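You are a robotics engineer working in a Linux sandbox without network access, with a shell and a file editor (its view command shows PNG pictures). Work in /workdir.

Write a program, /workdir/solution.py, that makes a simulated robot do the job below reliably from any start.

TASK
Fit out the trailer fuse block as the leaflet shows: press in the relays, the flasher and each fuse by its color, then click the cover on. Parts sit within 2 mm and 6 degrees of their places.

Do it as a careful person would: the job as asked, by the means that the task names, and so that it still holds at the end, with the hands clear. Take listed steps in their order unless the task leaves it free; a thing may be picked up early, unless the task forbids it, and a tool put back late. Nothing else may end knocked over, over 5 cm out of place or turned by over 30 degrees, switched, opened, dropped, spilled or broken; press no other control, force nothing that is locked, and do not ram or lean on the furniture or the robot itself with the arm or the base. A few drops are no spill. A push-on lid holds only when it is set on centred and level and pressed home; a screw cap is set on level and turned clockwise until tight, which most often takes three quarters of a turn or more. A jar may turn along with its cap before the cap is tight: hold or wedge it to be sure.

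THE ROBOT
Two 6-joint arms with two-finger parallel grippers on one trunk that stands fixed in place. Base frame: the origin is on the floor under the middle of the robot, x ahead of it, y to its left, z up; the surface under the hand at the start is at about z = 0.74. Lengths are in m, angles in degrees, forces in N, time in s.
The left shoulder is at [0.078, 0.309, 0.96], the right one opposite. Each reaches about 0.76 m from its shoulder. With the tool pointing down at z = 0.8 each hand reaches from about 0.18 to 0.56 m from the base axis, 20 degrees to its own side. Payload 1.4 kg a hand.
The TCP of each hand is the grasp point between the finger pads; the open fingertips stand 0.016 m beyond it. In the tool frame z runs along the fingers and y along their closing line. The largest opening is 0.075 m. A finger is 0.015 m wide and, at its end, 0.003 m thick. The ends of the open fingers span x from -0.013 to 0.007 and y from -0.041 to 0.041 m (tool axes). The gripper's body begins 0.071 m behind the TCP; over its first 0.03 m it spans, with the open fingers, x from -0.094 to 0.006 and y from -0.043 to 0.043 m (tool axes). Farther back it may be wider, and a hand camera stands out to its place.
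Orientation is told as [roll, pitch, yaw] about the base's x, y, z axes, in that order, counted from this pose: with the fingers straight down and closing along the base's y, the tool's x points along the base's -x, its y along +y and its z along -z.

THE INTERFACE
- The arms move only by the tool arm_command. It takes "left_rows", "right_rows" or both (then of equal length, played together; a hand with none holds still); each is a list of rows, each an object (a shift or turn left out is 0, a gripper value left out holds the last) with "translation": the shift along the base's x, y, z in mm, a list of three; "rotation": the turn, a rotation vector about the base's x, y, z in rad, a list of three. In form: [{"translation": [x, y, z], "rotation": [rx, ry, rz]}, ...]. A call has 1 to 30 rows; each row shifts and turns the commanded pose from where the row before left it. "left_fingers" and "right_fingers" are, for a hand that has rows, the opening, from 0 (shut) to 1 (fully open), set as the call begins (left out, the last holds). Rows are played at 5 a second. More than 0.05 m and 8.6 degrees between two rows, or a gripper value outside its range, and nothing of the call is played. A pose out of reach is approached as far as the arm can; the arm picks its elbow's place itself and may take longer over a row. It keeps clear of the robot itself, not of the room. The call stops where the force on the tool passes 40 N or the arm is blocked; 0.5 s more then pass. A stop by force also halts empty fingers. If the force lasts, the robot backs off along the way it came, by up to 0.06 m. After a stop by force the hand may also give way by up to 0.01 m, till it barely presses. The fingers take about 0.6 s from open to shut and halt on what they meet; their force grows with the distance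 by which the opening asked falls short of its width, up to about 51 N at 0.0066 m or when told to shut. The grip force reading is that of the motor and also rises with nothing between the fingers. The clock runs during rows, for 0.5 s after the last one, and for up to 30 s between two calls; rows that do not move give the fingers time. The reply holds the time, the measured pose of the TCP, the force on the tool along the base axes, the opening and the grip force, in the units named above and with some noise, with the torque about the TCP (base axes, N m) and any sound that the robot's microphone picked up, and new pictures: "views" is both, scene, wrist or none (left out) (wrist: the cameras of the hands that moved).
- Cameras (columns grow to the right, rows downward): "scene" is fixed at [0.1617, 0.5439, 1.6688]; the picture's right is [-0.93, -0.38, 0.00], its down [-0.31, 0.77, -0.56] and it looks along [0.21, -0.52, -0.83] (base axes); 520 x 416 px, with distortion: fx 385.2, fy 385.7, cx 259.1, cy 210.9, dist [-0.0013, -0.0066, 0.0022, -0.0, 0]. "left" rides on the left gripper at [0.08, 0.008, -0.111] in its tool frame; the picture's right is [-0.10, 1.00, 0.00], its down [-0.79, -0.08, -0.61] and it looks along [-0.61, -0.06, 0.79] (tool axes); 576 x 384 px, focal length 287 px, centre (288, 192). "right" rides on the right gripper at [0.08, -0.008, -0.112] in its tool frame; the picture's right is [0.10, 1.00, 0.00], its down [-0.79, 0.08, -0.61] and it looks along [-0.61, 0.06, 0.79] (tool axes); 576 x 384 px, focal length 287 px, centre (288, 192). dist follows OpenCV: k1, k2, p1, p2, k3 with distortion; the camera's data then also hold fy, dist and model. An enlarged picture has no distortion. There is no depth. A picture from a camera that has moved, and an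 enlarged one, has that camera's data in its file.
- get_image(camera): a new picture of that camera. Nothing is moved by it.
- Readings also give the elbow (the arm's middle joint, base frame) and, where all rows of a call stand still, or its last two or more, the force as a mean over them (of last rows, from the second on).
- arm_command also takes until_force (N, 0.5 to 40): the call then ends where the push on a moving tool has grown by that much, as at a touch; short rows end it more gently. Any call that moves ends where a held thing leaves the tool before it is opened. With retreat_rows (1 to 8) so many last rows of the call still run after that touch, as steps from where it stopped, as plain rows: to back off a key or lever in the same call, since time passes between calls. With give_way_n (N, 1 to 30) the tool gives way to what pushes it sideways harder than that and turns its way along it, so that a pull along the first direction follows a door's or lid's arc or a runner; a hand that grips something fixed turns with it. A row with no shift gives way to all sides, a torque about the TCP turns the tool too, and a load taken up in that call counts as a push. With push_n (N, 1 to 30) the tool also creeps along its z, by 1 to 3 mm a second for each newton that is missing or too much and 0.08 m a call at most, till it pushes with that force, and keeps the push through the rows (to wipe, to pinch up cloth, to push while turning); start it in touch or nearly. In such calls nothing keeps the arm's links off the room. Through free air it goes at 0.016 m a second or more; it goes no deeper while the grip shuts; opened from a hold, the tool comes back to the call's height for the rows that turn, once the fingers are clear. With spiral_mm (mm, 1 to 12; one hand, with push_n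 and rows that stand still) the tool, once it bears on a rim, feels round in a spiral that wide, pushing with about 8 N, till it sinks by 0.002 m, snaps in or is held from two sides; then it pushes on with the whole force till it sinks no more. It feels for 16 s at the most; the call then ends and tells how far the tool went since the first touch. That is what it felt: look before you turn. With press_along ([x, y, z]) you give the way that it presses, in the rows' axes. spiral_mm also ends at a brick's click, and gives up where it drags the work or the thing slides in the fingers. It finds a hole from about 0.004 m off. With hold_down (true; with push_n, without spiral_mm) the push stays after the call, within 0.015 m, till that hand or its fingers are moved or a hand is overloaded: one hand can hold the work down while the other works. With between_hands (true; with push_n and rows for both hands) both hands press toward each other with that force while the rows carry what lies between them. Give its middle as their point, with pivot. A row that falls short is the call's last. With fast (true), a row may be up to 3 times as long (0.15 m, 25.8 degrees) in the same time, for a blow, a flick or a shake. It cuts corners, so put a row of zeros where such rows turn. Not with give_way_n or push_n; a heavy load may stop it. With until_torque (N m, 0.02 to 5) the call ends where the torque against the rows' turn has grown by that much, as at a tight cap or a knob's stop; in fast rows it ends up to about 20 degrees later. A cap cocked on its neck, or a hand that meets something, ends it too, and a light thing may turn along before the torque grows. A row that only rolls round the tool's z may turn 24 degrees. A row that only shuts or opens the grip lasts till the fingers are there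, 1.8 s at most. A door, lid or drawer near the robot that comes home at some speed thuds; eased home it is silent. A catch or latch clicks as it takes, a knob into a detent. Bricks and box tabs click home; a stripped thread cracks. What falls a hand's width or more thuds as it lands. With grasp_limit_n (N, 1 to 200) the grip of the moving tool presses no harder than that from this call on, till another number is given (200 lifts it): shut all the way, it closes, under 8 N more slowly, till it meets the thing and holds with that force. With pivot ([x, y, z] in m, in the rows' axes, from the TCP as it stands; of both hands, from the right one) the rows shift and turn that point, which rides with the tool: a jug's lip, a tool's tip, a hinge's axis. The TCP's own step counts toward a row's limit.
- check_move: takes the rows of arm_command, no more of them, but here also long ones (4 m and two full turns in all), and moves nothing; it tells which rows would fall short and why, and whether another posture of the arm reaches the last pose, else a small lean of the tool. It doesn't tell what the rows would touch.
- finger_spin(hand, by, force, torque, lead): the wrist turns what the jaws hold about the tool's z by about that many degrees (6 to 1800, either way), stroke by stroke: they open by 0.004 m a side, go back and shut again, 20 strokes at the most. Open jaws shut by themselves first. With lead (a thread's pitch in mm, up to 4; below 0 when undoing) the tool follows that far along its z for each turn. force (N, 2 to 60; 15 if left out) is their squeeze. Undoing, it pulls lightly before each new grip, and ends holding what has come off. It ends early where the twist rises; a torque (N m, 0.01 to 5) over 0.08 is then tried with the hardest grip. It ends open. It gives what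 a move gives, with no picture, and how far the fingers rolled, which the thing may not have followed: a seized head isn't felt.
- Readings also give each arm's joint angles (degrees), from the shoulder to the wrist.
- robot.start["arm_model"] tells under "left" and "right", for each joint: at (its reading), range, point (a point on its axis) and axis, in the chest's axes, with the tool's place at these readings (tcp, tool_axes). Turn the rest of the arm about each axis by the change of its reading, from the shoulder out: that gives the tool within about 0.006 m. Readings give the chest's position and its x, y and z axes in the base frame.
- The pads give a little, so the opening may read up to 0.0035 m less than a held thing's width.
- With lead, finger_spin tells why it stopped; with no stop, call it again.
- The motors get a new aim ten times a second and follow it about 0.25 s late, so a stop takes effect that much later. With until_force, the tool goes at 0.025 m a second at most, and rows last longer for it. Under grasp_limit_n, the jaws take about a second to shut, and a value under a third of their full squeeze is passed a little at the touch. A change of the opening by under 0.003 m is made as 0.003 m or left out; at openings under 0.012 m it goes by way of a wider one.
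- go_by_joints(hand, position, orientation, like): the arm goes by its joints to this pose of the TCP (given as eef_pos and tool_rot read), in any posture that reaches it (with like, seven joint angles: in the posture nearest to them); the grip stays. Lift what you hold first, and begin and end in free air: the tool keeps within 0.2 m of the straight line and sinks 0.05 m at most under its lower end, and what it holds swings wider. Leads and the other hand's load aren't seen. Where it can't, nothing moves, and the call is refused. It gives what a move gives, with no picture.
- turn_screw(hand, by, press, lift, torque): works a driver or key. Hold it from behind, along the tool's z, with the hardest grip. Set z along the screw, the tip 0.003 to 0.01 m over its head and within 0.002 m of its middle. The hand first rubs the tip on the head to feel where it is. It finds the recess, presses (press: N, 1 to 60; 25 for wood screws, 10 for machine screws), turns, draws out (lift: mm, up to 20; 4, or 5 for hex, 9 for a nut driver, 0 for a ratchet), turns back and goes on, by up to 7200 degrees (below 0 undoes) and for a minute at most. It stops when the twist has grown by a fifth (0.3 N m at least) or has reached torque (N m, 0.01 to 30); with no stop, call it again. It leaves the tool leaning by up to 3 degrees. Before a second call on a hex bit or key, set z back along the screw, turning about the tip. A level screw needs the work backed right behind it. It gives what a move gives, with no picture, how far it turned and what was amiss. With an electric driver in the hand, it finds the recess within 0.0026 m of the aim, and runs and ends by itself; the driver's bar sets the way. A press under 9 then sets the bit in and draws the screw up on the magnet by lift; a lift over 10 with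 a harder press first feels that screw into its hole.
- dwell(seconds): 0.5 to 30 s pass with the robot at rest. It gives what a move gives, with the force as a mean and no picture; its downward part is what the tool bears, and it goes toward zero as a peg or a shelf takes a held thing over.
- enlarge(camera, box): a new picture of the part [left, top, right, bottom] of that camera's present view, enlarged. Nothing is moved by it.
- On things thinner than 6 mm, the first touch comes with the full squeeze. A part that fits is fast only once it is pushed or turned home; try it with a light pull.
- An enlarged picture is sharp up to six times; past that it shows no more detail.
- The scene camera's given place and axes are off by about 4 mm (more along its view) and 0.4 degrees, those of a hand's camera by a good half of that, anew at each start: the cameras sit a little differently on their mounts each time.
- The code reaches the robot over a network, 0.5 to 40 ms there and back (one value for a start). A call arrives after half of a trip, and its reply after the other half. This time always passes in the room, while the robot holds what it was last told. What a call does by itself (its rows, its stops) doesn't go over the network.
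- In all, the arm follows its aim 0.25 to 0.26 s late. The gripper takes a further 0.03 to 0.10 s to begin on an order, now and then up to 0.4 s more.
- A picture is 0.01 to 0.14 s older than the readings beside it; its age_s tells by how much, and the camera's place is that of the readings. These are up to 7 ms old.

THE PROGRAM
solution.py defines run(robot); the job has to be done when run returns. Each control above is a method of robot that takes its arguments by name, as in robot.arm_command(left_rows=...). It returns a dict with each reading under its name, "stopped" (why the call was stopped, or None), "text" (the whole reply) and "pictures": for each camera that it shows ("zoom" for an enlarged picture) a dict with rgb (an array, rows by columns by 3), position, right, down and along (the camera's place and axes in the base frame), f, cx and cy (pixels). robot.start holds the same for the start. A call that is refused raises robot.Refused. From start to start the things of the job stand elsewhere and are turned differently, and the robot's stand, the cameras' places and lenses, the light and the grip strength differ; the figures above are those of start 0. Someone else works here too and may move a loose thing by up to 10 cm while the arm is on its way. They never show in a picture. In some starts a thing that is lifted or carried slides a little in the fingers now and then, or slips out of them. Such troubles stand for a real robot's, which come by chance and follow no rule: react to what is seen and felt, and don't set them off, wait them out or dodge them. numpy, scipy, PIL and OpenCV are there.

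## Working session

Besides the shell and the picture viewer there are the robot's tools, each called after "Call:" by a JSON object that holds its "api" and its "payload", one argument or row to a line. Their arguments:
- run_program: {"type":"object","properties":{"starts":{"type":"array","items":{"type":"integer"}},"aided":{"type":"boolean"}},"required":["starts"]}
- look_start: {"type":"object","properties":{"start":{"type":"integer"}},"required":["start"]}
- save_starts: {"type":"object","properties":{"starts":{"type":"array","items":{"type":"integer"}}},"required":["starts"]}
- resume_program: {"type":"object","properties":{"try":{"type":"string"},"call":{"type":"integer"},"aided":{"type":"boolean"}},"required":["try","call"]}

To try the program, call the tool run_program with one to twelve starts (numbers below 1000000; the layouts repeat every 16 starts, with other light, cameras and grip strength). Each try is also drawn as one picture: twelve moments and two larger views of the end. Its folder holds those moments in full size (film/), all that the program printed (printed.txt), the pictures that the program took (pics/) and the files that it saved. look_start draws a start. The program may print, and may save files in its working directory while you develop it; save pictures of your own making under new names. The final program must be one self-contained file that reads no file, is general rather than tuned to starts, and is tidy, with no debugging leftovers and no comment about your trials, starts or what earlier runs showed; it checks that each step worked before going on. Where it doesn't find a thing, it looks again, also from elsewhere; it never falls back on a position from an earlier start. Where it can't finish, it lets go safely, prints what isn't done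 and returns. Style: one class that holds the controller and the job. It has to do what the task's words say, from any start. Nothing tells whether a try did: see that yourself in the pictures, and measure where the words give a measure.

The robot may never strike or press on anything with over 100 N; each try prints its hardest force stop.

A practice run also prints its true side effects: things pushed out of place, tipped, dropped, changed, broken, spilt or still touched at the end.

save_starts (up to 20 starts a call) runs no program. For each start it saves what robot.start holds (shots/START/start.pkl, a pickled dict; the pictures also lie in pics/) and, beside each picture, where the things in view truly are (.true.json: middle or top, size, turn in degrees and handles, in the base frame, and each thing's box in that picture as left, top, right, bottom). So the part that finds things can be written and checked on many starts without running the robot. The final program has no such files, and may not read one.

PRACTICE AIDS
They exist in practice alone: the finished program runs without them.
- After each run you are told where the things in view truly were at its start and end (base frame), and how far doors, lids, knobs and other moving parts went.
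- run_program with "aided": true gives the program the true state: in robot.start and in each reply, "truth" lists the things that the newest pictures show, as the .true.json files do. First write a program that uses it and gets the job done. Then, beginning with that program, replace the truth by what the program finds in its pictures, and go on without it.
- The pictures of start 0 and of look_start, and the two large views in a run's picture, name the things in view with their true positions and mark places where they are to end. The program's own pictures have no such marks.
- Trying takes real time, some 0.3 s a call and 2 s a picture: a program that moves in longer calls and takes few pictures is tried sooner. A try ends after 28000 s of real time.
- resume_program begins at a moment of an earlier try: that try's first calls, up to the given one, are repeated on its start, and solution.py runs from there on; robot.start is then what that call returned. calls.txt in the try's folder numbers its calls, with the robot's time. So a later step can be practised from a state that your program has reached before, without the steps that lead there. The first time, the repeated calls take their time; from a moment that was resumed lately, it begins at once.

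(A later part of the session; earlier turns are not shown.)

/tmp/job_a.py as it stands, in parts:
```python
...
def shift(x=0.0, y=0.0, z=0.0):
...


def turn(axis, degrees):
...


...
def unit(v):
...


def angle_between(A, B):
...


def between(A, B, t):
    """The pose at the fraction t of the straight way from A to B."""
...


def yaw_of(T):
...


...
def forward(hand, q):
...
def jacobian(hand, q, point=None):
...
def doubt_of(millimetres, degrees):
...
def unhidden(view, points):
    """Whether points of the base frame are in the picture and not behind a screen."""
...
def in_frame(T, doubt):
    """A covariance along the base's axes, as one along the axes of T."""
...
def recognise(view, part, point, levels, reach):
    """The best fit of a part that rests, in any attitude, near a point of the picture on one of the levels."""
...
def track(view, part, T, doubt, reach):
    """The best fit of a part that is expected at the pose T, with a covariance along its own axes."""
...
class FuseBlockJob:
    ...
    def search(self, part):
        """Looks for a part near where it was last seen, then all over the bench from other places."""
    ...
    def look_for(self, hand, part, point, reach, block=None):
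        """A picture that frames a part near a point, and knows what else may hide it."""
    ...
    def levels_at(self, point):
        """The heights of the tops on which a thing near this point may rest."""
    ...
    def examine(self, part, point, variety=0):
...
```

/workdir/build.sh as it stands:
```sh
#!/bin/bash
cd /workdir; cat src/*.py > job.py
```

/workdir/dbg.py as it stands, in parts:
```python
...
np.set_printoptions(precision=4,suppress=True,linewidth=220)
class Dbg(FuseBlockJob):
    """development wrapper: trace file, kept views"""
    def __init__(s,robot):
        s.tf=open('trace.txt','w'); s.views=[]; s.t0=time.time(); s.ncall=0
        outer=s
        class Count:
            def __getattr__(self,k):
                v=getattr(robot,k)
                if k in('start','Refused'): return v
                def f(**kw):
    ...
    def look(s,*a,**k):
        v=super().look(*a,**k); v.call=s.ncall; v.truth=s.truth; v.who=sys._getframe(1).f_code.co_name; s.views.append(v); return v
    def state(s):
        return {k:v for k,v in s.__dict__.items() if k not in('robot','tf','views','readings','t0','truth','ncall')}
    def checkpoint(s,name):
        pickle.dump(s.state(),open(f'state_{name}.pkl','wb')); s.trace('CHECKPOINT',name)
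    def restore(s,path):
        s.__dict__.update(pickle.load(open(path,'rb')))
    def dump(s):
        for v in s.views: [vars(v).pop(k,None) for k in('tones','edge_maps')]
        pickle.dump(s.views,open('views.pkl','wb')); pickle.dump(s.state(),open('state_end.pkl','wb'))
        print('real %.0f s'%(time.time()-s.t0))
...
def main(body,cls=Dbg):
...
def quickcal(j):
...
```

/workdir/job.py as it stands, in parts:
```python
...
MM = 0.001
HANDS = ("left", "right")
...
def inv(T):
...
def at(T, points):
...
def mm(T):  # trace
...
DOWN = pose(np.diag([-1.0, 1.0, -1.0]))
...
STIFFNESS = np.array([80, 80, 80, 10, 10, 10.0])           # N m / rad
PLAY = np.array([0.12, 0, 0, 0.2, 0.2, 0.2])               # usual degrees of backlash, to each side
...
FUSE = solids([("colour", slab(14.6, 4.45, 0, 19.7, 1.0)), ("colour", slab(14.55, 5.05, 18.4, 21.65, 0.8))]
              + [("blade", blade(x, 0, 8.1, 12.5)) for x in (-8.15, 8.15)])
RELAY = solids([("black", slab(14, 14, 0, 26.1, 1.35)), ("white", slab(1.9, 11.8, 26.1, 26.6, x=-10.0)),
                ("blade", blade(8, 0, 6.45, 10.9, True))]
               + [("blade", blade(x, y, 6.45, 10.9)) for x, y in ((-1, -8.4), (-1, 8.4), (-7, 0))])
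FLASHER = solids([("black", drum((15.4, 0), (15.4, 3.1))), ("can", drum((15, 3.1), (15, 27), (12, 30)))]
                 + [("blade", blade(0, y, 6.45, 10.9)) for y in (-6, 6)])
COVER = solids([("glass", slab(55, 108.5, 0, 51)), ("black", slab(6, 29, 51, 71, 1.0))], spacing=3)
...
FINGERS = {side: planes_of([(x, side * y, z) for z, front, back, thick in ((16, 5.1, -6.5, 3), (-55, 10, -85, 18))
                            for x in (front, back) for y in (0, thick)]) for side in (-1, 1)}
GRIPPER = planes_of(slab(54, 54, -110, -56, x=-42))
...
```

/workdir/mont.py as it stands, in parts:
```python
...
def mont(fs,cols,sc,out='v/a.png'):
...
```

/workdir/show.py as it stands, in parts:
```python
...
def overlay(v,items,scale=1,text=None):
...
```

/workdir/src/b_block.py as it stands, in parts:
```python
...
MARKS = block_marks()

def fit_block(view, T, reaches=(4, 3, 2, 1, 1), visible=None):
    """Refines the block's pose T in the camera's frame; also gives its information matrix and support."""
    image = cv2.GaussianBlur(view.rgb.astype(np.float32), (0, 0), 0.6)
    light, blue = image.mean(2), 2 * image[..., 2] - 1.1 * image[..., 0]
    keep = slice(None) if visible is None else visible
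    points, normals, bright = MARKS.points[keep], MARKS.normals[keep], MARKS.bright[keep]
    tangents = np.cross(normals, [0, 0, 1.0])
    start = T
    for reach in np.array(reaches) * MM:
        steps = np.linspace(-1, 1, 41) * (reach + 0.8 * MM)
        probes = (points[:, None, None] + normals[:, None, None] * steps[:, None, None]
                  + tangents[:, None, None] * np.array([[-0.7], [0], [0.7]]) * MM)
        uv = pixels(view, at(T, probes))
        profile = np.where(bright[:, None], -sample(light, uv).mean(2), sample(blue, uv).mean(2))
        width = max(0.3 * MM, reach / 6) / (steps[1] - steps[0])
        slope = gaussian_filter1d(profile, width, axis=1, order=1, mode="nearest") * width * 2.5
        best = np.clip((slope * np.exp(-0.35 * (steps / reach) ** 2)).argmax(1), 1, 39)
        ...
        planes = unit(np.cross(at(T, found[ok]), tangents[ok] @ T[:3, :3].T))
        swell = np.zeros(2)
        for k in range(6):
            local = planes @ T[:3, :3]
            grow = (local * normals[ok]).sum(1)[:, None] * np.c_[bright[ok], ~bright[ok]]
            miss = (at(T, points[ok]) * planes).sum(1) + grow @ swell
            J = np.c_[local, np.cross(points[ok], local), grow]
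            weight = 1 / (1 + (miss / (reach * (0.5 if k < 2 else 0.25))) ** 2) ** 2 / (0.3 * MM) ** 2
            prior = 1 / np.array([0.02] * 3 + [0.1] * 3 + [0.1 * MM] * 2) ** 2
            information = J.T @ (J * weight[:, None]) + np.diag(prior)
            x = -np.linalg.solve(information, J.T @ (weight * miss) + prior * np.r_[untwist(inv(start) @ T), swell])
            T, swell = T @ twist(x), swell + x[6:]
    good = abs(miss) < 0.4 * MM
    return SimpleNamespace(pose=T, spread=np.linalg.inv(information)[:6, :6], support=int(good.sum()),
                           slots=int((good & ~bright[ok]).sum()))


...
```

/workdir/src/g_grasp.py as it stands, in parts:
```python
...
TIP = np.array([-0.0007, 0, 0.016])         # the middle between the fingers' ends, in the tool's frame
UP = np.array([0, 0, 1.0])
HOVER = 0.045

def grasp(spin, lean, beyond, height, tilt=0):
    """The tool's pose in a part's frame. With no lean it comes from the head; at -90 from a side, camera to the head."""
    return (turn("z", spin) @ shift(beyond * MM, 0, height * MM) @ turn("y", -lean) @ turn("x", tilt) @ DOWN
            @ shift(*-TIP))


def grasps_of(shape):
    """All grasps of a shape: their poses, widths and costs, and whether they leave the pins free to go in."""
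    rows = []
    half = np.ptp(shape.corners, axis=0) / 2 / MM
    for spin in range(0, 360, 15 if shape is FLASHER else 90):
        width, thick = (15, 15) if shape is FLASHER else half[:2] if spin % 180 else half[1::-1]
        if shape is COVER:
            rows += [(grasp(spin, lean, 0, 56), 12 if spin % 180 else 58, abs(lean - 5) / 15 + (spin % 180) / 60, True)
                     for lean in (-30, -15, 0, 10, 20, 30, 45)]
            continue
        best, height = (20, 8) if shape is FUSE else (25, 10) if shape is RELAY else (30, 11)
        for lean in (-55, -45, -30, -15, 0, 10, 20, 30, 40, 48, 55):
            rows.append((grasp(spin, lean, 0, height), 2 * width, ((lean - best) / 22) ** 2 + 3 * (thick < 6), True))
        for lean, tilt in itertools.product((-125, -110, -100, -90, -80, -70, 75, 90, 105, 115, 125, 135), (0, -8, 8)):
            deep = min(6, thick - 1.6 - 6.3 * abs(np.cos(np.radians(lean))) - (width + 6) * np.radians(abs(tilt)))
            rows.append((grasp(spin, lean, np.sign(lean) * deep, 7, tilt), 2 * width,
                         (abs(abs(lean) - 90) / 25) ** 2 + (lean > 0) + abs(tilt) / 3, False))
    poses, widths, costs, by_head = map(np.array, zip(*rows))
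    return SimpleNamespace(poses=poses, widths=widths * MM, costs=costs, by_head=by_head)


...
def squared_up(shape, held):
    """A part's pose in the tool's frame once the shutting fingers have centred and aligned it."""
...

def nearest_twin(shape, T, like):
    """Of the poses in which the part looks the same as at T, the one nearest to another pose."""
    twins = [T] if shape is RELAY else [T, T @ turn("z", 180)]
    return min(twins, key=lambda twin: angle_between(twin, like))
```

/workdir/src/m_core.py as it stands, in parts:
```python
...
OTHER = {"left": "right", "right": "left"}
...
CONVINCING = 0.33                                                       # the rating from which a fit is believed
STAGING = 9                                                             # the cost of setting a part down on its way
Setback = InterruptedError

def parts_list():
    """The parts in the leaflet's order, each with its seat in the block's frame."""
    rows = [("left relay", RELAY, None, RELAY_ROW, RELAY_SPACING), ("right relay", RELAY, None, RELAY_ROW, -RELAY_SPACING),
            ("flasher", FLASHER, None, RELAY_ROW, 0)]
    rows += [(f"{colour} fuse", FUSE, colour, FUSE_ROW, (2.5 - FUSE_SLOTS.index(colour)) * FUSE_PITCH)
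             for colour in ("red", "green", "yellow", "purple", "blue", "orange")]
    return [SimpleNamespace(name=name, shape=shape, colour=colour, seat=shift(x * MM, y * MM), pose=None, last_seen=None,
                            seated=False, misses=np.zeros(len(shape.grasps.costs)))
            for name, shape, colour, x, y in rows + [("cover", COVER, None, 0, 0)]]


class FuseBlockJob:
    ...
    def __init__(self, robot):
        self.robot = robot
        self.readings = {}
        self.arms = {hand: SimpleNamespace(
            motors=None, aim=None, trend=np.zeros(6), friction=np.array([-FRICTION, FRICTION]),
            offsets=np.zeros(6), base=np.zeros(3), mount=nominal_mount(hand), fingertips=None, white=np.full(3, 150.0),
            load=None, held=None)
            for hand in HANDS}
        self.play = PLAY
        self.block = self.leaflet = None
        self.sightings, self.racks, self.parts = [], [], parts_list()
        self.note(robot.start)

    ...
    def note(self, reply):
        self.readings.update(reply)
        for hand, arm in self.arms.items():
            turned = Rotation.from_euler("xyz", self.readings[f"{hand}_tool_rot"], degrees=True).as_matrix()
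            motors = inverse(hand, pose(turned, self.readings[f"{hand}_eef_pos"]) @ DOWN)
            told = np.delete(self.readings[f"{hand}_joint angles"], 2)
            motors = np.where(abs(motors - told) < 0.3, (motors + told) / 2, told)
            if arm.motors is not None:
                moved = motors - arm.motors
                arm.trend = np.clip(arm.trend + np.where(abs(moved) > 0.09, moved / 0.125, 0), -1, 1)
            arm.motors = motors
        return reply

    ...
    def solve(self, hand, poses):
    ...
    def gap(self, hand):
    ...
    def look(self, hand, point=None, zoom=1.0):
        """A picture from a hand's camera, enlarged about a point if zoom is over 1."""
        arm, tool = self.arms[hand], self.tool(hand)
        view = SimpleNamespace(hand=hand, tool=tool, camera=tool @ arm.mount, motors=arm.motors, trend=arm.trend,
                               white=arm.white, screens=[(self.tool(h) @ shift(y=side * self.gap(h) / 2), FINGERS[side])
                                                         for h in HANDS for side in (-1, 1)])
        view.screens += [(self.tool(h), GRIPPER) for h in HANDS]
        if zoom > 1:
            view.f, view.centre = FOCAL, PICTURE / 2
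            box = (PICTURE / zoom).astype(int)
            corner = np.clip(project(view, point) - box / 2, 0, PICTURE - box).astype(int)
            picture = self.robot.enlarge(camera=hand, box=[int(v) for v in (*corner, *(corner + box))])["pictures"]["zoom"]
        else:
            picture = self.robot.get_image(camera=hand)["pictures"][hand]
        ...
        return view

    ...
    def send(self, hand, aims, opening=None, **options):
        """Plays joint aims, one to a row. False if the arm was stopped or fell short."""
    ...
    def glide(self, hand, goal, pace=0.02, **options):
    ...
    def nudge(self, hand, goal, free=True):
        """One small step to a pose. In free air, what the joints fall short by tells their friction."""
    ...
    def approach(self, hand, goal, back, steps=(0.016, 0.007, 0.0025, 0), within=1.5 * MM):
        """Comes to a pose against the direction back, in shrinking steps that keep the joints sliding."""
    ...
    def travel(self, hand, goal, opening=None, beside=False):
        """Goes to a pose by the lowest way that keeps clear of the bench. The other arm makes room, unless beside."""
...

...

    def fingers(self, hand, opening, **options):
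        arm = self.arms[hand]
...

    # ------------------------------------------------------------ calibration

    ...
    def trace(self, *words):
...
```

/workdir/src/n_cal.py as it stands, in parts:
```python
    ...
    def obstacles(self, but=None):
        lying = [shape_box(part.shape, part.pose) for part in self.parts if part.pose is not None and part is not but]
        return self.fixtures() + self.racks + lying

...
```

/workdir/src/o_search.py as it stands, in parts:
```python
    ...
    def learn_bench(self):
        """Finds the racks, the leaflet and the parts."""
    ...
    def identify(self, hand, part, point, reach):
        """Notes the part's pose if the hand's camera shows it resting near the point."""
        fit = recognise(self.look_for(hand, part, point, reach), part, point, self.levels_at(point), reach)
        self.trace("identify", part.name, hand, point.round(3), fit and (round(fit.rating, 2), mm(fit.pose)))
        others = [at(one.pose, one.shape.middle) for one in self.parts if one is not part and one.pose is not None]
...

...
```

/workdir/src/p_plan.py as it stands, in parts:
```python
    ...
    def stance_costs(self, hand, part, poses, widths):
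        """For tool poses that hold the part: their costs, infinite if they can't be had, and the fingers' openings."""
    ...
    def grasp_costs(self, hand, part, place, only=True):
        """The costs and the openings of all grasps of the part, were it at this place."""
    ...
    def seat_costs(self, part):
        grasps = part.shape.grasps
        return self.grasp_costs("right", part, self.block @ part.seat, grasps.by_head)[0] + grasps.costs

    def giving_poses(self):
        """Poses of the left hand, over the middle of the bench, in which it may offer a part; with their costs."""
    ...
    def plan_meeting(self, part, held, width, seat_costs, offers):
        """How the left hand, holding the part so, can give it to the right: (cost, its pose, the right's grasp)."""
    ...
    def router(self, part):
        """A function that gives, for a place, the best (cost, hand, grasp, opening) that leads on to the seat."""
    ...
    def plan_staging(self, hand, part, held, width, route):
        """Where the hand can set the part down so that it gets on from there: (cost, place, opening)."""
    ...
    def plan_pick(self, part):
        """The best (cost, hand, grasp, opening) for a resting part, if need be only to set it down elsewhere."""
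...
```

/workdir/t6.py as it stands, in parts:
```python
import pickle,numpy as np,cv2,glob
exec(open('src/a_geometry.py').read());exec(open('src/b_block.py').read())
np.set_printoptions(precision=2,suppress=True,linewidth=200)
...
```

```bash
cd /workdir && cat > src/q_act.py <<'E'

    # ------------------------------------------------------------ taking and giving

    def sight(self, hand, part, doubt, reach):
        """Corrects the pose of a part that the hand is about to take. False if the picture doesn't show it there."""
        view = self.look_for(hand, part, at(part.pose, part.shape.middle), reach)
        fit = track(view, part, part.pose, with_roll(part.shape, in_frame(part.pose, doubt)), reach)
        self.trace("sight", part.name, hand, fit and (round(fit.rating, 2), mm(inv(part.pose) @ fit.pose)))
        if reach > 0.01 and not self.holder(part):
            middle = at(part.pose, part.shape.middle)
            fresh = recognise(view, part, middle, self.levels_at(middle), reach)
            self.trace("  fresh", fresh and (round(fresh.rating, 2), mm(inv(part.pose) @ fresh.pose)))
            fit = fresh if fresh and (not fit or fresh.rating > fit.rating + 0.06) else fit
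        view.fit = fit  # trace
        if not fit or fit.rating < 0.8 * CONVINCING:
            return False
        part.pose = min(twins(part.shape, fit.pose), key=lambda twin: angle_between(twin, part.pose))
        return True

    def holder(self, part):
        return next((hand for hand, arm in self.arms.items() if arm.load is part), None)

    def holds(self, hand):
        """Whether the fingers stand as far apart as they should on the hand's load."""
        return -0.0045 < self.gap(hand) - self.arms[hand].width < 0.0015

    def take(self, hand, part, k, back):
        """From just off the part, closes in on it against the direction back and grips it. False if that fails."""
        arm, grasps = self.arms[hand], part.shape.grasps
        if not (self.glide(hand, shift(*back * 0.022) @ part.pose @ grasps.poses[k])
                and self.sight(hand, part, doubt_of(2.5, 1.5), 0.005)
                and self.approach(hand, part.pose @ grasps.poses[k], back)):
            return False
        held, opening = inv(self.tool(hand)) @ part.pose, self.gap(hand)
        arm.width = grasps.widths[k]
        self.send(hand, [arm.motors] * 3, 0)
        self.trace("shut", hand, self.gap(hand), "off", mm(held @ grasps.poses[k]))
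        if not self.holds(hand):
            self.send(hand, [arm.motors] * 2, opening)
            return False
        arm.load, arm.held = part, squared_up(part.shape, held)
        arm.taken = arm.held
        return True

    def let_go(self, hand, opening, back):
        """Opens the fingers where they stand and draws them off along a direction."""
        arm = self.arms[hand]
        self.send(hand, [arm.motors])
        self.send(hand, [arm.motors] * 2, opening)
        arm.load = None
        self.withdraw(hand, back)

    def withdraw(self, hand, back, distance=HOVER):
        goal = shift(*back * distance) @ self.tool(hand)
        self.nudge(hand, between(self.tool(hand), goal, 0.006 / distance), free=False)
        return self.glide(hand, goal, 0.012)

    def check_hold(self, hand, block=None):
        """Makes sure that the load is still in the fingers, and sees how it sits there."""
        arm, part, tool = self.arms[hand], self.arms[hand].load, self.tool(hand)
        part.last_seen = tool[:3, 3]
        if self.gap(hand) < arm.width - 0.0045:
            arm.load = part.pose = None
            raise Setback("it slipped out of the fingers")
        shape, expected = part.shape, tool @ arm.taken
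        view = self.look_for(hand, part, at(tool @ arm.held, shape.middle), 0.008, block)
        fit, slid = (track(view, part, expected, with_roll(shape, in_frame(arm.taken, doubt)), reach) for doubt, reach in (
            (doubt_of((1.5, 0.5, 1.5), (0.7, 2, 0.7)), 0.003), (doubt_of((5, 0.6, 5), (1, 8, 1)), 0.006)))
        self.trace("hold", hand, *[f and (round(f.rating, 2), mm(inv(tool) @ f.pose @ inv(arm.taken) @ shift(*TIP) ) ) for f in (fit, slid)])
        if slid and slid.rating > max(CONVINCING, fit.rating + 0.1 if fit else 0):
            arm.taken, fit = inv(tool) @ slid.pose, slid
        view.fit = fit  # trace
        if fit and fit.rating > 0.6 * CONVINCING:
            arm.held = inv(tool) @ fit.pose

    def pick(self, part):
        """Takes a resting part with the hand and the grasp that suit it best."""
        grasps = part.shape.grasps
        for _ in range(4):
            cost, hand, k, opening = self.plan_pick(part)
            self.trace("plan", part.name, round(cost, 1), hand, k, grasps.names[k], opening)
            if not np.isfinite(cost):
                part.pose = None
                raise Setback("no grasp reaches it")
            planned = part.pose
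            part.misses[k] += 1
            need(self.travel(hand, shift(z=HOVER) @ planned @ grasps.poses[k], opening), "the way to it is barred")
            if not self.sight(hand, part, doubt_of((8, 8, 4), (2, 2, 6)), 0.02):
                part.pose = None
                self.examine(part, at(planned, part.shape.middle))
                raise Setback("it isn't where it was seen")
            if angle_between(planned, part.pose) < 10 and np.linalg.norm((planned - part.pose)[:3, 3]) < 0.015:
                taken = self.take(hand, part, k, UP)
                self.withdraw(hand, UP)
                need(taken, "the grasp missed")
                part.misses[k] -= 1
                return
            part.misses[k] -= 1
        raise Setback("the pictures don't agree on how it lies")

    def hand_over(self, part, offer, k):
        """The left hand holds the part out, and the right one takes it by its head."""
        left, grasps = self.arms["left"], part.shape.grasps
        need(self.travel("left", offer), "the left hand didn't get to the meeting")
        self.check_hold("left")
        planned = part.pose = self.tool("left") @ left.held
        back, start = planned[:3, 2], planned @ grasps.poses[k]
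        part.misses[k] += 0.5
        need(self.travel("right", shift(*back * 2 * HOVER) @ start, grasps.widths[k] + 0.012, beside=True),
             "the right hand didn't get to the meeting")
        seen = self.glide("right", shift(*back * HOVER) @ start) and self.sight("right", part, doubt_of(6, 2.5), 0.015)
        if seen and angle_between(planned, part.pose) > 40:
            left.held = left.taken = left.held @ turn("z", 90 * round(yaw_of(inv(planned) @ part.pose) / 90))
        elif seen and self.take("right", part, k, back):
            part.misses[k] -= 0.5
            return self.let_go("left", left.width + 0.014, -self.tool("left")[:3, 2])
        self.glide("right", shift(*back * 2 * HOVER) @ start)
        raise Setback("the right hand couldn't take it")

    def set_down(self, hand, part, place, opening):
        """Lays the part on the bench, to take it anew."""
        arm = self.arms[hand]
        need(self.travel(hand, shift(z=HOVER) @ place @ inv(arm.held)), "the way to the free place is barred")
        self.check_hold(hand)
        goal = place @ inv(arm.held)
        self.glide(hand, shift(z=0.016) @ goal, 0.012)
        for height in np.arange(0.01, -0.013, -0.003):
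            self.nudge(hand, shift(z=height) @ goal, free=height > 0.005)
            above = at(self.tool(hand), TIP)[2] - at(goal, TIP)[2]
            self.trace("lower", round(height, 3), round(above, 4))
            if above - height > 0.0035 and height < 0:
                break
        part.pose, part.last_seen = place, place[:3, 3]
        self.let_go(hand, opening, UP)

    # ------------------------------------------------------------ pressing in

    def sight_seat(self, part, block):
        """The block's pose, from a close picture of the marks round the part's seat."""
        arm = self.arms["right"]
        view = self.look("right", at(block, part.seat[:3, 3] * [0.5, 0.85, 1] + [-0.02, 0, 0]), 1 if part.shape is COVER else 1.7)
        view.screens += [(block @ one.seat, planes) for one in self.parts if one.seated for planes in one.shape.planes[:2]]
        if arm.load and part.shape is not COVER:
            view.screens += [(view.tool @ arm.held, planes) for planes in part.shape.planes]
        fits = []
        for x, y in ((0, 0), (5, 0), (-5, 0), (0, 5), (0, -5), (10, 0), (-10, 0)):
            guess = block @ shift(x * MM, y * MM)
            visible = unhidden(view, at(guess, MARKS.points))
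            fit = fit_block(view, inv(view.camera) @ guess, visible=visible, tilt=0.012) if visible.sum() > 30 else None
            if fit and fit.support > 0.35 * visible.sum() and fit.slots > 8:
                fits.append(fit)
                if fit.support > 0.7 * visible.sum():
                    break
        need(fits, "the block's marks aren't seen")
        fit = max(fits, key=lambda one: one.support)
        self.trace("seat", len(fits), fit.support, fit.slots, visible.sum(), mm(inv(block @ part.seat) @ view.camera @ fit.pose @ part.seat))
        return view.camera @ fit.pose

    def over_seat(self, seat, height):
        """The tool's pose that puts the load's lowest point this high over the seat, with no needless turn."""
        arm, tool = self.arms["right"], self.tool("right")
        pins = arm.load.shape.pins
        ideal = seat @ shift(z=pins + height) @ inv(arm.held)
        if angle_between(tool, ideal) > (0.5 if arm.load.shape is COVER else 1.5):
            return ideal
        return shift(*at(seat, [0, 0, height]) - at(tool @ arm.held, [0, 0, -pins])) @ tool

    def pins_over(self, seat):
        """Where the middle of the load's lowest points is, in the seat's frame."""
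        arm = self.arms["right"]
        return at(inv(seat) @ self.tool("right") @ arm.held, [0, 0, -arm.load.shape.pins])

    def push(self, force):
        """Presses the right hand's load straight down with about this force. True if it is heard to snap home."""
        arm = self.arms["right"]
        J = jacobian("right", arm.motors, at(forward("right", arm.motors) @ arm.held, [0, 0, -arm.load.shape.pins]))
        way = np.degrees(np.linalg.solve(J, [0, 0, -MM, 0, 0, 0]))
        lead = np.clip(abs(way) / 0.01, 0, 1) * np.where(way > 0, *arm.friction[::-1])
        self.send("right", [arm.motors + np.degrees(-J[2] * force / STIFFNESS) + lead] * 2)
        self.trace("push", force, self.force("right"), self.gap("right"), self.snapped)
        return self.snapped

    def enter(self, part, spin, block, offset):
        """Leads the pins into their slots. Gives the block's pose and whether they went in."""
        arm = self.arms["right"]
        for heights in ((0.009, 0.005), (0.002, -0.001, -0.004)):
            block = self.sight_seat(part, block)
            seat = block @ part.seat @ spin
            for height in heights:
                self.nudge("right", shift(*offset) @ self.over_seat(seat, height), free=height > 0.001)
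                self.trace("  pins", height, (self.pins_over(seat) / MM).round(1))
        if self.push(4) or self.push(7):
            return block, True
        block = self.sight_seat(part, block)
        self.check_hold("right", block)
        pins = self.pins_over(block @ part.seat @ spin)
        self.trace("entered?", (pins / MM).round(1))
        if pins[2] > -0.002:
            T = self.tool("right") @ arm.held
            ray = unit(at(T, [0, 0, -part.shape.pins]) - (self.tool("right") @ arm.mount)[:3, 3])
            arm.held = arm.taken = inv(self.tool("right")) @ shift(*ray * np.clip(-pins[2] / ray[2], -0.002, 0.002)) @ T
        return block, pins[2] < -0.002

    def press_in(self, part, spin, opening):
        """Carries the part to its seat and presses it home."""
        arm, block = self.arms["right"], self.block
        need(self.travel("right", self.over_seat(block @ part.seat @ spin, 0.035)), "the way to the block is barred")
        block = self.sight_seat(part, block)
        self.check_hold("right", block)
        self.glide("right", self.over_seat(block @ part.seat @ spin, 0.02), 0.01)
        self.snapped = False
        for dither in (0, 0, 1, -1, 2, -2):
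            self.nudge("right", self.over_seat(block @ part.seat @ spin, 0.014))
            block, entered = self.enter(part, spin, block, self.tool("right")[:3, 0] * [1, 1, 0] * dither * 1.2 * MM)
            if entered:
                force = next((force for force in range(10, 32, 3) if self.push(force)), None)
                if force:
                    self.push(min(force + 3, 31))
                    part.pose, part.seated = self.block @ part.seat, True
                    self.let_go("right", opening, UP)
                    return self.check_seated(part, block)
            self.send("right", [arm.motors])
            self.glide("right", shift(z=0.02 - self.pins_over(block @ part.seat @ spin)[2]) @ self.tool("right"), 0.005)
            self.check_hold("right", block)
        raise Setback("it doesn't go in")

    def check_seated(self, part, block):
        """Looks whether the part sits home in its seat; if not, it has to be taken again."""
        block = self.sight_seat(part, block)
        seat = block @ part.seat
        view = self.look_for("right", part, at(seat, part.shape.middle), 0.008, block)
        fit = track(view, part, seat, doubt_of((0.7, 0.7, 4), 2), 0.006)
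        view.fit = fit  # trace
        self.trace("seated?", part.name, fit and (round(fit.rating, 2), mm(inv(seat) @ fit.pose)))
        if fit and fit.rating > CONVINCING and (inv(seat) @ fit.pose)[2, 3] > 0.002:
            part.pose, part.seated = fit.pose, False
            raise Setback("it stands proud of its seat")
E
cat > src/r_run.py <<'E'

    # ------------------------------------------------------------ the whole job

    def step(self, part):
        """Takes the part one step nearer to its seat, from wherever it is."""
        hand = self.holder(part)
        if hand is None:
            if part.pose is None:
                self.search(part)
            return self.pick(part)
        self.check_hold(hand)
        arm = self.arms[hand]
        if hand == "right":
            spins = np.array(twins(part.shape, np.eye(4)))
            costs, openings = self.stance_costs(hand, part, self.block @ part.seat @ spins @ inv(arm.held),
                                                np.full(len(spins), arm.width))
            self.trace("seating", costs.round(1), openings)
            if costs.min() < np.inf and arm.held[2, 2] < -0.45:
                return self.press_in(part, spins[costs.argmin()], openings[costs.argmin()])
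        elif part.shape is not COVER:
            cost, offer, k = self.plan_meeting(part, arm.held, arm.width, self.seat_costs(part), self.giving_poses())
            self.trace("meeting", round(cost, 1), k is not None and (part.shape.grasps.names[k], mm(offer @ DOWN)))
            if cost < 2 * STAGING:
                return self.hand_over(part, offer, k)
        cost, place, opening = self.plan_staging(hand, part, arm.held, arm.width, self.router(part))
        self.trace("staging", cost, place is not None and mm(place))
        need(np.isfinite(cost), "there is no place to set it down")
        self.set_down(hand, part, place, opening)

    def fit(self, part):
        for _ in range(24):
            try:
                self.step(part)
            except Setback as setback:
                print(f"{part.name}: {setback}")
                self.trace("SETBACK", part.name, setback)
            if part.seated:
                return
        raise LookupError(f"the {part.name} could not be fitted")
E
python3 - <<'E'
s=open('src/g_grasp.py').read()
s=s[:s.index('def nearest_twin')]+'''def twins(shape, T):
    """The poses in which a part looks and fits the same as at T."""
    return [T] if shape is RELAY else [T, T @ turn("z", 180)]


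def with_roll(shape, doubt):
    """The round flasher may also have rolled."""
    return doubt + doubt_of(0, (0, 0, 6 * (shape is FLASHER)))
'''
s=s.replace("    poses, widths, costs, by_head = map(np.array, zip(*rows))\n    return SimpleNamespace(poses=poses,","    names, widths, costs, by_head = map(np.array, zip(*rows))\n    return SimpleNamespace(poses=np.array([grasp(*name) for name in names]), names=names.round(),")
s=s.replace("(grasp(spin, lean, 0, 56),","((spin, lean, 0, 56, 0),").replace("(grasp(spin, lean, 0, height),","((spin, lean, 0, height, 0),").replace("(grasp(spin, lean, np.sign(lean) * deep, 7, tilt),","((spin, lean, np.sign(lean) * deep, 7, tilt),").replace("height, tilt=0)","height, tilt)")
open('src/g_grasp.py','w').write(s)
s=open('src/p_plan.py').read()
s=s.replace('''        return self.grasp_costs("right", part, self.block @ part.seat, grasps.by_head)[0] + grasps.costs
''','''        return grasps.costs + np.min([self.grasp_costs("right", part, seat, grasps.by_head)[0]
                                      for seat in twins(part.shape, self.block @ part.seat)], axis=0)
''')
open('src/p_plan.py','w').write(s)
s=open('src/b_block.py').read()
s=s.replace("def fit_block(view, T, reaches=(4, 3, 2, 1, 1), visible=None):","def fit_block(view, T, visible=slice(None), tilt=0.1):").replace("    keep = slice(None) if visible is None else visible\n","").replace("[keep]","[visible]").replace("np.array(reaches) * MM","np.array([4, 3, 2, 1, 1]) * MM").replace("[0.02] * 3 + [0.1] * 3","[0.02] * 3 + [tilt] * 3")
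open('src/b_block.py','w').write(s)
s=open('src/m_core.py').read()
s=s.replace("load=None, held=None)","load=None, held=None, taken=None, width=None)")
s=s.replace("        self.play = PLAY\n","        self.play, self.snapped = PLAY, False\n")
s=s.replace("        self.readings.update(reply)\n","""        self.readings.update(reply)
        self.snapped |= any("heard" in line and ("snap" in line or "click" in line)
                            for line in reply.get("text", "").splitlines())
        if "heard" in reply.get("text", ""): self.trace([l for l in reply["text"].splitlines() if "heard" in l])  # trace
""")
s=s.replace('''def parts_list():''','''def need(done, failure):
    if not done:
        raise Setback(failure)


def parts_list():''')
a=s.index('        arm, tool = self.arms[hand], self.tool(hand)\n        view = SimpleNamespace(hand'); b=s.index('        if zoom > 1:')
s=s[:a]+'''        arm, other = self.arms[hand], self.arms[OTHER[hand]]
        tools = {h: self.tool(h) for h in HANDS}
        if other.load and not arm.load:
            tools[OTHER[hand]] = other.load.pose @ inv(other.held)
        screens = [(tools[h] @ shift(y=side * self.gap(h) / 2), FINGERS[side]) for h in HANDS for side in (-1, 1)]
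        view = SimpleNamespace(hand=hand, tool=tools[hand], camera=tools[hand] @ arm.mount, motors=arm.motors,
                               trend=arm.trend, white=arm.white, screens=screens + [(T, GRIPPER) for T in tools.values()])
'''+s[b:]
a=s.index('    def fingers('); b=s.index('    # ------------------------------------------------------------ calibration')
s=s[:a]+s[b:]
open('src/m_core.py','w').write(s)
s=open('src/n_cal.py').read()
s=s.replace("for part in self.parts if part.pose is not None and part is not but]","for part in self.parts\n                 if part.pose is not None and part is not but and not self.holder(part)]")
open('src/n_cal.py','w').write(s)
E
cat /tmp/pl1.txt /tmp/pl2.txt; ./build.sh; python3 -c "import job"
```

```text
2 le:7l,10l,8l,8l ri:6l fl:4l,5l re:6l,5l gr:6l,5l ye:15l,20l pu:4l,4l bl:5l,4l or:5l,7l co:2r 46s
3 le:4l,6l,6l,4l ri:4l,4l,4l,5l fl:6l,5l re:5l,5l gr:5l,5l ye:6l,5l pu:0r bl:8l,4l or:7l,10r co:2r 81s
9 le:1r ri:1r fl:7r,8r re:11r,12r gr:4l,7l ye:0r pu:4l,7l bl:7l,7l or:7l,14r co:10r 26s
10 le:6l,4l,4l,7l ri:6l,7l,7l,7l fl:5l,6l re:4l,4l gr:5l,4l ye:11r,8l pu:6l,5l bl:4l,10l or:7l,7r co:1r 69s
11 le:6l,4l,4l,7l ri:1r fl:4l,7l re:6l,6l gr:4l,4l ye:4l,7l pu:9l,4l bl:4l,9l or:5l,4l co:2r 65s
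```

```bash
cd /workdir && df -h . | tail -1; du -sh runs; ls runs/017_start34/pics | head -8; cat > solution.py <<'E'
import sys; sys.path.insert(0,'/workdir')
from dbg import *
def body(j):
    quickcal(j); j.checkpoint('cal')
    j.learn_bench(); j.checkpoint('bench')
    print([p.name for p in j.parts if p.pose is None])
    for i in (0,2,3):
        p=j.parts[i]
        for k in range(6):
            try: j.step(p)
            except Setback as e: print(p.name,e); j.trace('SETBACK',p.name,e)
            j.checkpoint(f'{i}_{k}')
            if p.seated or time.time()-j.t0>1300: break
        print(p.name,p.seated,j.readings['clock'])
        if j.holder(p) or time.time()-j.t0>1300: break
run=main(body)
E
python3 - <<'E'
s=open('/workdir/dbg.py').read()
s=s.replace("""        pickle.dump(s.state(),open(f'state_{name}.pkl','wb')); s.trace('CHECKPOINT',name)
    def restore(s,path):
        s.__dict__.update(pickle.load(open(path,'rb')))
""","""        dump(s.state(),f'state_{name}.pkl'); s.trace('CHECKPOINT',name)
    def restore(s,path):
        s.__dict__.update(load(path))
""").replace("pickle.dump(s.views,open('views.pkl','wb')); pickle.dump(s.state(),open('state_end.pkl','wb'))","dump(s.views,'views.pkl'); dump(s.state(),'state_end.pkl')").replace("'truth','ncall')","'truth','ncall','charts')")
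s=s.replace("class Dbg(","""SHAPES={'FUSE':FUSE,'RELAY':RELAY,'FLASHER':FLASHER,'COVER':COVER}
class Pk(pickle.Pickler):
    def persistent_id(s,o):
        if isinstance(o,SimpleNamespace): return next((k for k,v in SHAPES.items() if v is o),None)
class Up(pickle.Unpickler):
    def persistent_load(s,k): return SHAPES[k]
def dump(o,path):
    with open(path,'wb') as f: Pk(f).dump(o)
def load(path): return Up(open(path,'rb')).load()
class Dbg(""")
s=s.replace("v.who=sys._getframe(1).f_code.co_name;","f=sys._getframe(1); v.who=f.f_code.co_name if f.f_code.co_name!='look_for' else f.f_back.f_code.co_name; v.shape=getattr(f.f_locals.get('part'),'shape',None);")
open('/workdir/dbg.py','w').write(s)
s=open('/workdir/src/o_search.py').read()
s=s.replace('''        fit = recognise(self.look_for(hand, part, point, reach), part, point, self.levels_at(point), reach)
''','''        view = self.look_for(hand, part, point, reach)
        fit = recognise(view, part, point, self.levels_at(point), reach)
        view.fit = fit  # trace
''')
open('/workdir/src/o_search.py','w').write(s)
E
./build.sh; cat /tmp/pl1.txt /tmp/pl2.txt
```

```text
/dev/vda        252G  2.9G   79G   4% /
1.4G	runs
000_left.json
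000_left.png
000_right.json
000_right.png
000_scene.json
000_scene.png
005_right.json
005_right.png
2 le:7l,10l,8l,8l ri:6l fl:4l,5l re:6l,5l gr:6l,5l ye:15l,20l pu:4l,4l bl:5l,4l or:5l,7l co:2r 46s
3 le:4l,6l,6l,4l ri:4l,4l,4l,5l fl:6l,5l re:5l,5l gr:5l,5l ye:6l,5l pu:0r bl:8l,4l or:7l,10r co:2r 81s
9 le:1r ri:1r fl:7r,8r re:11r,12r gr:4l,7l ye:0r pu:4l,7l bl:7l,7l or:7l,14r co:10r 26s
10 le:6l,4l,4l,7l ri:6l,7l,7l,7l fl:5l,6l re:4l,4l gr:5l,4l ye:11r,8l pu:6l,5l bl:4l,10l or:7l,7r co:1r 69s
11 le:6l,4l,4l,7l ri:1r fl:4l,7l re:6l,6l gr:4l,4l ye:4l,7l pu:9l,4l bl:4l,9l or:5l,4l co:2r 65s
```

Call:
{"api": "run_program", "payload": {
  "starts": [48,49,50,51],
  "aided": true
}}

```text
start 48: the program ran to its end; ended at 372 s after 255 calls; force stops 1, the hardest at 40 N; side effects: none; picture: runs/018_start48/film.png
truly, at the start (base frame, m): maxi fuse middle [0.415, -0.009, 0.763], turned -90.0 degrees; maxi fuse middle [0.48, 0.136, 0.744], turned -150.0 degrees; maxi fuse middle [0.337, -0.203, 0.744], turned 54.0 degrees; maxi fuse middle [0.366, -0.085, 0.744], turned -177.0 degrees; maxi fuse middle [0.356, 0.002, 0.744], turned -105.0 degrees; maxi fuse middle [0.415, -0.047, 0.763], turned -90.0 degrees; cube relay middle [0.573, 0.213, 0.754], turned -8.0 degrees; cube relay middle [0.535, 0.035, 0.765], turned -90.0 degrees; flasher can middle [0.621, -0.041, 0.755], turned -15.0 degrees; fuse cover middle [0.516, -0.555, 0.776], turned 70.0 degrees
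truly, at the end (base frame, m): maxi fuse middle [0.415, -0.009, 0.763], turned -90.0 degrees; maxi fuse middle [0.48, 0.136, 0.744], turned -150.0 degrees; maxi fuse middle [0.527, -0.213, 0.781], turned 90.0 degrees; maxi fuse middle [0.366, -0.085, 0.744], turned -177.0 degrees; maxi fuse middle [0.356, 0.002, 0.744], turned -105.0 degrees; maxi fuse middle [0.415, -0.047, 0.763], turned -90.0 degrees; cube relay middle [0.575, -0.166, 0.787], turned -90.0 degrees; cube relay middle [0.535, 0.035, 0.765], turned -90.0 degrees; flasher can middle [0.648, -0.048, 0.755], turned -14.0 degrees; fuse cover middle [0.516, -0.555, 0.776], turned 70.0 degrees; fuse leaflet middle [0.786, -0.007, 0.873], turned -92.0 degrees; motor leaflet middle [0.766, -0.45, 0.873], turned 90.0 degrees
[]
left relay True 211.6
flasher the grasp missed
flasher the grasp missed
flasher no grasp reaches it
flasher the grasp missed
flasher the grasp missed
flasher no grasp reaches it
flasher False 307.4
red fuse True 371.6
real 660 s

start 49: the program ran to its end; ended at 406 s after 250 calls; force stops 0; side effects: none; picture: runs/018_start49/film.png
truly, at the start (base frame, m): maxi fuse middle [0.302, 0.05, 0.744], turned -1.0 degrees; maxi fuse middle [0.301, 0.257, 0.744], turned 139.0 degrees; maxi fuse middle [0.365, 0.015, 0.763], turned -90.0 degrees; maxi fuse middle [0.285, 0.099, 0.744], turned -92.0 degrees; maxi fuse middle [0.316, 0.175, 0.744], turned -117.0 degrees; maxi fuse middle [0.311, -0.094, 0.744], turned -51.0 degrees; cube relay middle [0.529, 0.234, 0.754], turned 81.0 degrees; cube relay middle [0.415, 0.151, 0.754], turned 93.0 degrees; flasher can middle [0.389, -0.244, 0.755], turned -121.0 degrees; fuse cover middle [0.438, -0.386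, 0.776], turned 10.0 degrees; fuse leaflet middle [0.703, 0.113, 0.873], turned -99.0 degrees
truly, at the end (base frame, m): maxi fuse middle [0.302, 0.05, 0.744], turned -1.0 degrees; maxi fuse middle [0.301, 0.257, 0.744], turned 139.0 degrees; maxi fuse middle [0.365, 0.015, 0.763], turned -90.0 degrees; maxi fuse middle [0.285, 0.099, 0.744], turned -92.0 degrees; maxi fuse middle [0.316, 0.175, 0.744], turned -117.0 degrees; maxi fuse middle [0.311, -0.094, 0.744], turned -51.0 degrees; cube relay middle [0.525, -0.065, 0.784], turned -90.0 degrees; cube relay middle [0.415, 0.151, 0.754], turned 93.0 degrees; flasher can middle [0.525, -0.13, 0.786], turned -90.0 degrees; fuse cover middle [0.438, -0.386, 0.776], turned 10.0 degrees; fuse leaflet middle [0.703, 0.113, 0.873], turned -99.0 degrees
[]
left relay it isn't where it was seen
left relay True 219.4
flasher True 287.9
red fuse no grasp reaches it
red fuse it isn't where it was seen
red fuse no grasp reaches it
red fuse no grasp reaches it
red fuse it isn't where it was seen
red fuse no grasp reaches it
red fuse False 406.2
real 721 s

start 50: the program ran to its end; ended at 286 s after 184 calls; force stops 0; side effects: fuse relay1 is still touched; picture: runs/018_start50/film.png
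truly, at the start (base frame, m): maxi fuse middle [0.355, 0.156, 0.744], turned -69.0 degrees; maxi fuse middle [0.543, 0.328, 0.744], turned 21.0 degrees; maxi fuse middle [0.462, -0.057, 0.744], turned -60.0 degrees; maxi fuse middle [0.469, 0.188, 0.744], turned 67.0 degrees; maxi fuse middle [0.435, 0.325, 0.744], turned -9.0 degrees; maxi fuse middle [0.44, 0.015, 0.744], turned 151.0 degrees; cube relay middle [0.486, 0.245, 0.754], turned 149.0 degrees; cube relay middle [0.535, 0.185, 0.765], turned -90.0 degrees; flasher can middle [0.353, 0.084, 0.755], turned -111.0 degrees; fuse cover middle [0.478, -0.345, 0.776], turned -45.0 degrees
truly, at the end (base frame, m): maxi fuse middle [0.355, 0.156, 0.744], turned -69.0 degrees; maxi fuse middle [0.543, 0.328, 0.744], turned 21.0 degrees; maxi fuse middle [0.462, -0.057, 0.744], turned -60.0 degrees; maxi fuse middle [0.469, 0.188, 0.744], turned 67.0 degrees; maxi fuse middle [0.435, 0.325, 0.744], turned -9.0 degrees; maxi fuse middle [0.44, 0.015, 0.744], turned 151.0 degrees; cube relay middle [0.403, -0.149, 0.822], turned 156.0 degrees; cube relay middle [0.535, 0.185, 0.765], turned -90.0 degrees; flasher can middle [0.349, 0.057, 0.755], turned -174.0 degrees; fuse cover middle [0.448, -0.329, 0.776], turned -51.0 degrees; motor leaflet middle [0.766, -0.3, 0.873], turned 90.0 degrees
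['flasher']
left relay it isn't where it was seen
left relay no grasp reaches it
left relay the right hand couldn't take it
left relay the right hand couldn't take it
left relay the right hand couldn't take it
left relay False 285.6
real 540 s

start 51: the program ran to its end; ended at 254 s after 174 calls; force stops 0; side effects: fuse relay1 is still touched; picture: runs/018_start51/film.png
truly, at the start (base frame, m): maxi fuse middle [0.382, -0.115, 0.744], turned -8.0 degrees; maxi fuse middle [0.257, 0.098, 0.744], turned 33.0 degrees; maxi fuse middle [0.254, -0.113, 0.744], turned -154.0 degrees; maxi fuse middle [0.315, -0.021, 0.763], turned -90.0 degrees; maxi fuse middle [0.235, -0.041, 0.744], turned -65.0 degrees; maxi fuse middle [0.289, -0.264, 0.744], turned -60.0 degrees; cube relay middle [0.37, 0.074, 0.754], turned -163.0 degrees; cube relay middle [0.383, 0.012, 0.754], turned 22.0 degrees; flasher can middle [0.479, -0.034, 0.755], turned -22.0 degrees; fuse cover middle [0.364, -0.535, 0.776], turned 104.0 degrees; fuse leaflet middle [0.665, -0.033, 0.873], turned -96.0 degrees
truly, at the end (base frame, m): maxi fuse middle [0.382, -0.115, 0.744], turned -8.0 degrees; maxi fuse middle [0.257, 0.098, 0.744], turned 33.0 degrees; maxi fuse middle [0.254, -0.113, 0.744], turned -154.0 degrees; maxi fuse middle [0.315, -0.021, 0.763], turned -90.0 degrees; maxi fuse middle [0.235, -0.041, 0.744], turned -65.0 degrees; maxi fuse middle [0.289, -0.264, 0.744], turned -60.0 degrees; cube relay middle [0.397, -0.086, 0.835], turned 144.0 degrees; cube relay middle [0.383, 0.012, 0.754], turned 22.0 degrees; flasher can middle [0.479, -0.034, 0.755], turned -22.0 degrees; fuse cover middle [0.364, -0.535, 0.776], turned 104.0 degrees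; fuse leaflet middle [0.665, -0.033, 0.873], turned -96.0 degrees; motor leaflet middle [0.666, -0.5, 0.873], turned 90.0 degrees
[]
left relay the right hand couldn't take it
left relay the right hand couldn't take it
left relay the right hand couldn't take it
left relay the right hand couldn't take it
left relay the right hand couldn't take it
left relay False 254.1
real 510 s
```

```bash
cd /workdir && cat > ov.py <<'E'
# ov.py RUN cols scale [who,who] [from to]
from dbg import *
from show import overlay,mont
import glob
d=glob.glob(f'runs/{sys.argv[1]}')[0]; V=load(d+'/views.pkl'); who=sys.argv[4].split(',') if len(sys.argv)>4 and sys.argv[4]!='all' else None
lo,hi=map(int,sys.argv[5:7]) if len(sys.argv)>6 else (0,9999)
ims=[]
for v in V:
    if (who and v.who not in who) or not lo<=v.call<=hi: continue
    f=getattr(v,'fit',None)
    ims.append(overlay(v,[(v.shape,f.pose)] if f else [],1,'%d %s %s %s'%(v.call,v.hand[0],v.who,'%.2f'%f.rating if f else '')))
print(len(ims)); mont(ims,int(sys.argv[2]),float(sys.argv[3]))
E
cat > tv.sh <<'E'
#!/bin/bash
# tv.sh RUN from to : trace without nudges
awk -v a=${2:-0} -v b=${3:-99999} '{n=substr($1,2)+0} n>=a && n<=b' runs/$1/trace.txt | grep -vE "nudge|calibrated|CHECK" | sed -E 's/np\.float64\(([^)]*)\)/\1/g; s/  +/ /g; s/, /,/g' | cut -c1-${4:-170}
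E
chmod +x tv.sh; ./tv.sh 018_start49 50 175 | grep -v travel
```

```text
#65 t93.9 bench [[-138.0,242.0,-28.0,0.0,0.0,0.0],[-20.0,266.0,-28.0,0.0,0.0,0.0]] 98.0867 [100.0,240.0,-37.0,0.0,0.0,-10.0]
#67 t102.9 identify cover right [ 0.426 -0.389 0.758] (0.82,[433.1,-387.6,740.0,0.3,0.5,99.6])
#69 t106.1 identify red fuse left [0.361 0.016 0.758] (0.46,[364.7,13.6,752.5,-2.6,-0.3,-1.4])
#71 t109.9 identify green fuse left [0.304 0.255 0.758] (0.63,[296.0,261.5,741.4,82.9,38.1,37.0])
#73 t112.6 identify yellow fuse left [0.292 0.065 0.758] (0.71,[304.5,49.6,742.1,66.7,-68.9,-71.4])
#75 t115.5 identify purple fuse left [ 0.302 -0.099 0.758] (0.51,[312.0,-98.6,743.1,36.3,-104.6,-105.5])
#77 t118.8 identify blue fuse left [0.315 0.182 0.758] (0.77,[312.7,171.2,742.1,30.1,111.0,114.8])
#79 t121.3 identify orange fuse left [0.282 0.111 0.758] (0.81,[283.0,94.2,742.2,6.4,127.4,126.8])
#81 t124.5 identify left relay left [0.519 0.231 0.758] (0.55,[527.0,242.6,749.7,-10.2,-123.9,121.8])
#83 t127.5 identify right relay left [0.519 0.231 0.758] (0.15,[520.3,230.5,748.5,-4.7,4.5,169.4])
#85 t130.7 identify right relay right [ 0.447 -0.225 0.758] (0.35,[447.4,-226.3,779.3,-0.8,1.9,-1.0])
#87 t136.3 identify flasher right [ 0.381 -0.244 0.758] (0.56,[378.3,-241.4,755.7,75.3,56.5,47.7])
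#87 t136.3 plan left relay 4.5 left 161 [270. -90. -6. 7. 0.] 0.042
#89 t144.7 sight left relay left None
#89 t144.7 fresh None
#91 t149.8 identify left relay left [0.525 0.23 0.749] None
#91 t149.8 SETBACK left relay it isn't where it was seen
#97 t158.4 identify left relay left [0.584 0.296 0.758] (0.51,[589.8,310.1,749.8,-10.2,-124.6,121.2])
#97 t158.4 plan left relay 7.3 left 162 [270. -90. -6. 7. -8.] 0.042
#99 t166.3 sight left relay left (0.62,[0.9,1.3,-1.4,1.5,0.5,-0.7])
#99 t166.3 fresh (0.6,[1.0,1.0,-1.3,1.4,0.6,-0.5])
#101 t169.6 sight left relay left (0.64,[0.1,0.0,0.2,0.2,0.1,-0.0])
#105 t172.6 approach left [1.2 0.8 0.5]
#106 t173.8 shut left 0.027 off [0.9,1.1,0.3,-0.1,0.0,-0.2]
#109 t175.8 hold left (0.63,[-0.6,-0.1,13.3,0.6,-0.1,-0.1]) (0.66,[-0.4,-0.2,12.9,0.8,-0.6,-0.0])
#109 t175.8 meeting 1.9 (array([ 0.,20.,0.,10.,0.]),[345.0,55.0,840.0,-33.8,35.2,24.6])
#111 t181.8 hold left (0.76,[-0.5,-0.2,13.0,0.7,-0.5,-0.0]) (0.79,[-0.4,-0.2,12.8,0.8,-0.8,-0.0])
#114 t188.2 sight left relay right (0.63,[0.7,-4.9,-0.7,-1.0,-2.3,-0.0])
#116 t189.8 sight left relay right (0.78,[-0.2,-0.3,0.1,-0.3,0.4,-0.2])
#120 t192.8 approach right [-0.4 0.3 0.2]
#121 t193.9 shut right 0.027 off [0.5,0.2,0.1,-0.0,0.1,0.1]
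#126 t197.5 hold right (0.85,[-0.5,0.1,15.8,0.0,0.4,0.0]) (0.85,[-0.4,0.1,15.8,0.1,0.5,0.1])
#126 t197.5 seating [0.2] [0.042]
#129 t205.6 seat 1 64 64 68 [-0.5,0.7,-0.9,0.1,0.1,0.1]
#130 t205.6 hold right (0.76,[-0.4,0.1,15.6,-0.0,0.1,0.0]) (0.76,[-0.4,0.1,15.6,-0.0,0.1,0.0])
#133 t207.6 seat 1 84 84 88 [0.6,-1.5,-0.5,-0.1,0.1,-0.2]
#134 t208.4 pins 0.009 [-0.1 0. 11.4]
#135 t209.1 pins 0.005 [0.5 0.2 6.3]
#136 t209.1 seat 1 86 86 87 [0.3,0.2,0.1,-0.0,-0.1,0.1]
#137 t209.9 pins 0.002 [ 0. -0.1 2.7]
#138 t210.7 pins -0.001 [ 1.7 0. -1. ]
#139 t211.4 pins -0.004 [ 0.1 1.9 -3. ]
#140 t212.3 push 4 [-0.1 0.6 8.2] 0.027 False
#141 t213.2 push 7 [-0.3 0.6 12.9] 0.027 False
#142 t213.2 seat 1 77 64 87 [-0.8,-0.1,-1.8,-0.2,0.2,-0.0]
#143 t213.2 hold right (0.68,[-0.4,0.1,15.7,0.1,0.1,0.0]) (0.68,[-0.4,0.0,15.6,0.1,0.2,0.0])
#143 t213.2 entered? [ 0.6 0.2 -6.3]
#144 t214.6 ['heard: snap']
#144 t214.6 push 10 [-0.4 1.1 13.5] 0.027 True
#145 t215.5 push 13 [ 0.6 1. 20.2] 0.027 True
#150 t219.4 seat 1 46 46 46 [0.8,0.8,4.0,0.1,-0.2,-0.0]
#151 t219.4 seated? left relay (0.7,[0.7,0.5,0.5,0.9,-1.6,0.2])
#151 t219.4 plan flasher 8.0 left 890 [270 135 6 7 0] 0.044
#154 t233.4 sight flasher left (0.59,[-0.3,2.0,1.7,0.6,1.4,-0.2])
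#154 t233.4 fresh (0.58,[-0.3,2.0,1.8,0.6,1.4,0.2])
#156 t236.0 sight flasher left (0.65,[-1.9,0.9,-1.5,-0.2,-0.5,-0.2])
#160 t239.3 approach left [-0.7 1.2 -0.9]
#161 t240.5 shut left 0.0296 off [-1.2,-0.9,0.1,0.2,-0.3,0.1]
#164 t242.6 hold left (0.72,[0.1,-0.2,16.4,0.3,0.1,0.1]) (0.73,[0.1,-0.2,16.4,0.3,0.1,0.1])
#164 t242.6 meeting 1.6 (array([ 0,30,0,11,0]),[435.0,120.0,840.0,-39.0,-50.9,-67.6])
#166 t250.3 hold left (0.69,[0.3,0.0,16.3,-1.0,0.0,1.3]) (0.68,[0.3,0.0,16.3,-1.0,0.0,1.4])
#169 t256.3 sight flasher right (0.44,[-0.6,5.0,5.7,-0.4,0.6,0.1])
#171 t257.3 sight flasher right (0.46,[-0.8,-0.1,-1.1,-0.3,-0.1,-0.9])
#175 t260.4 approach right [0.8 0.7 0.7]
```

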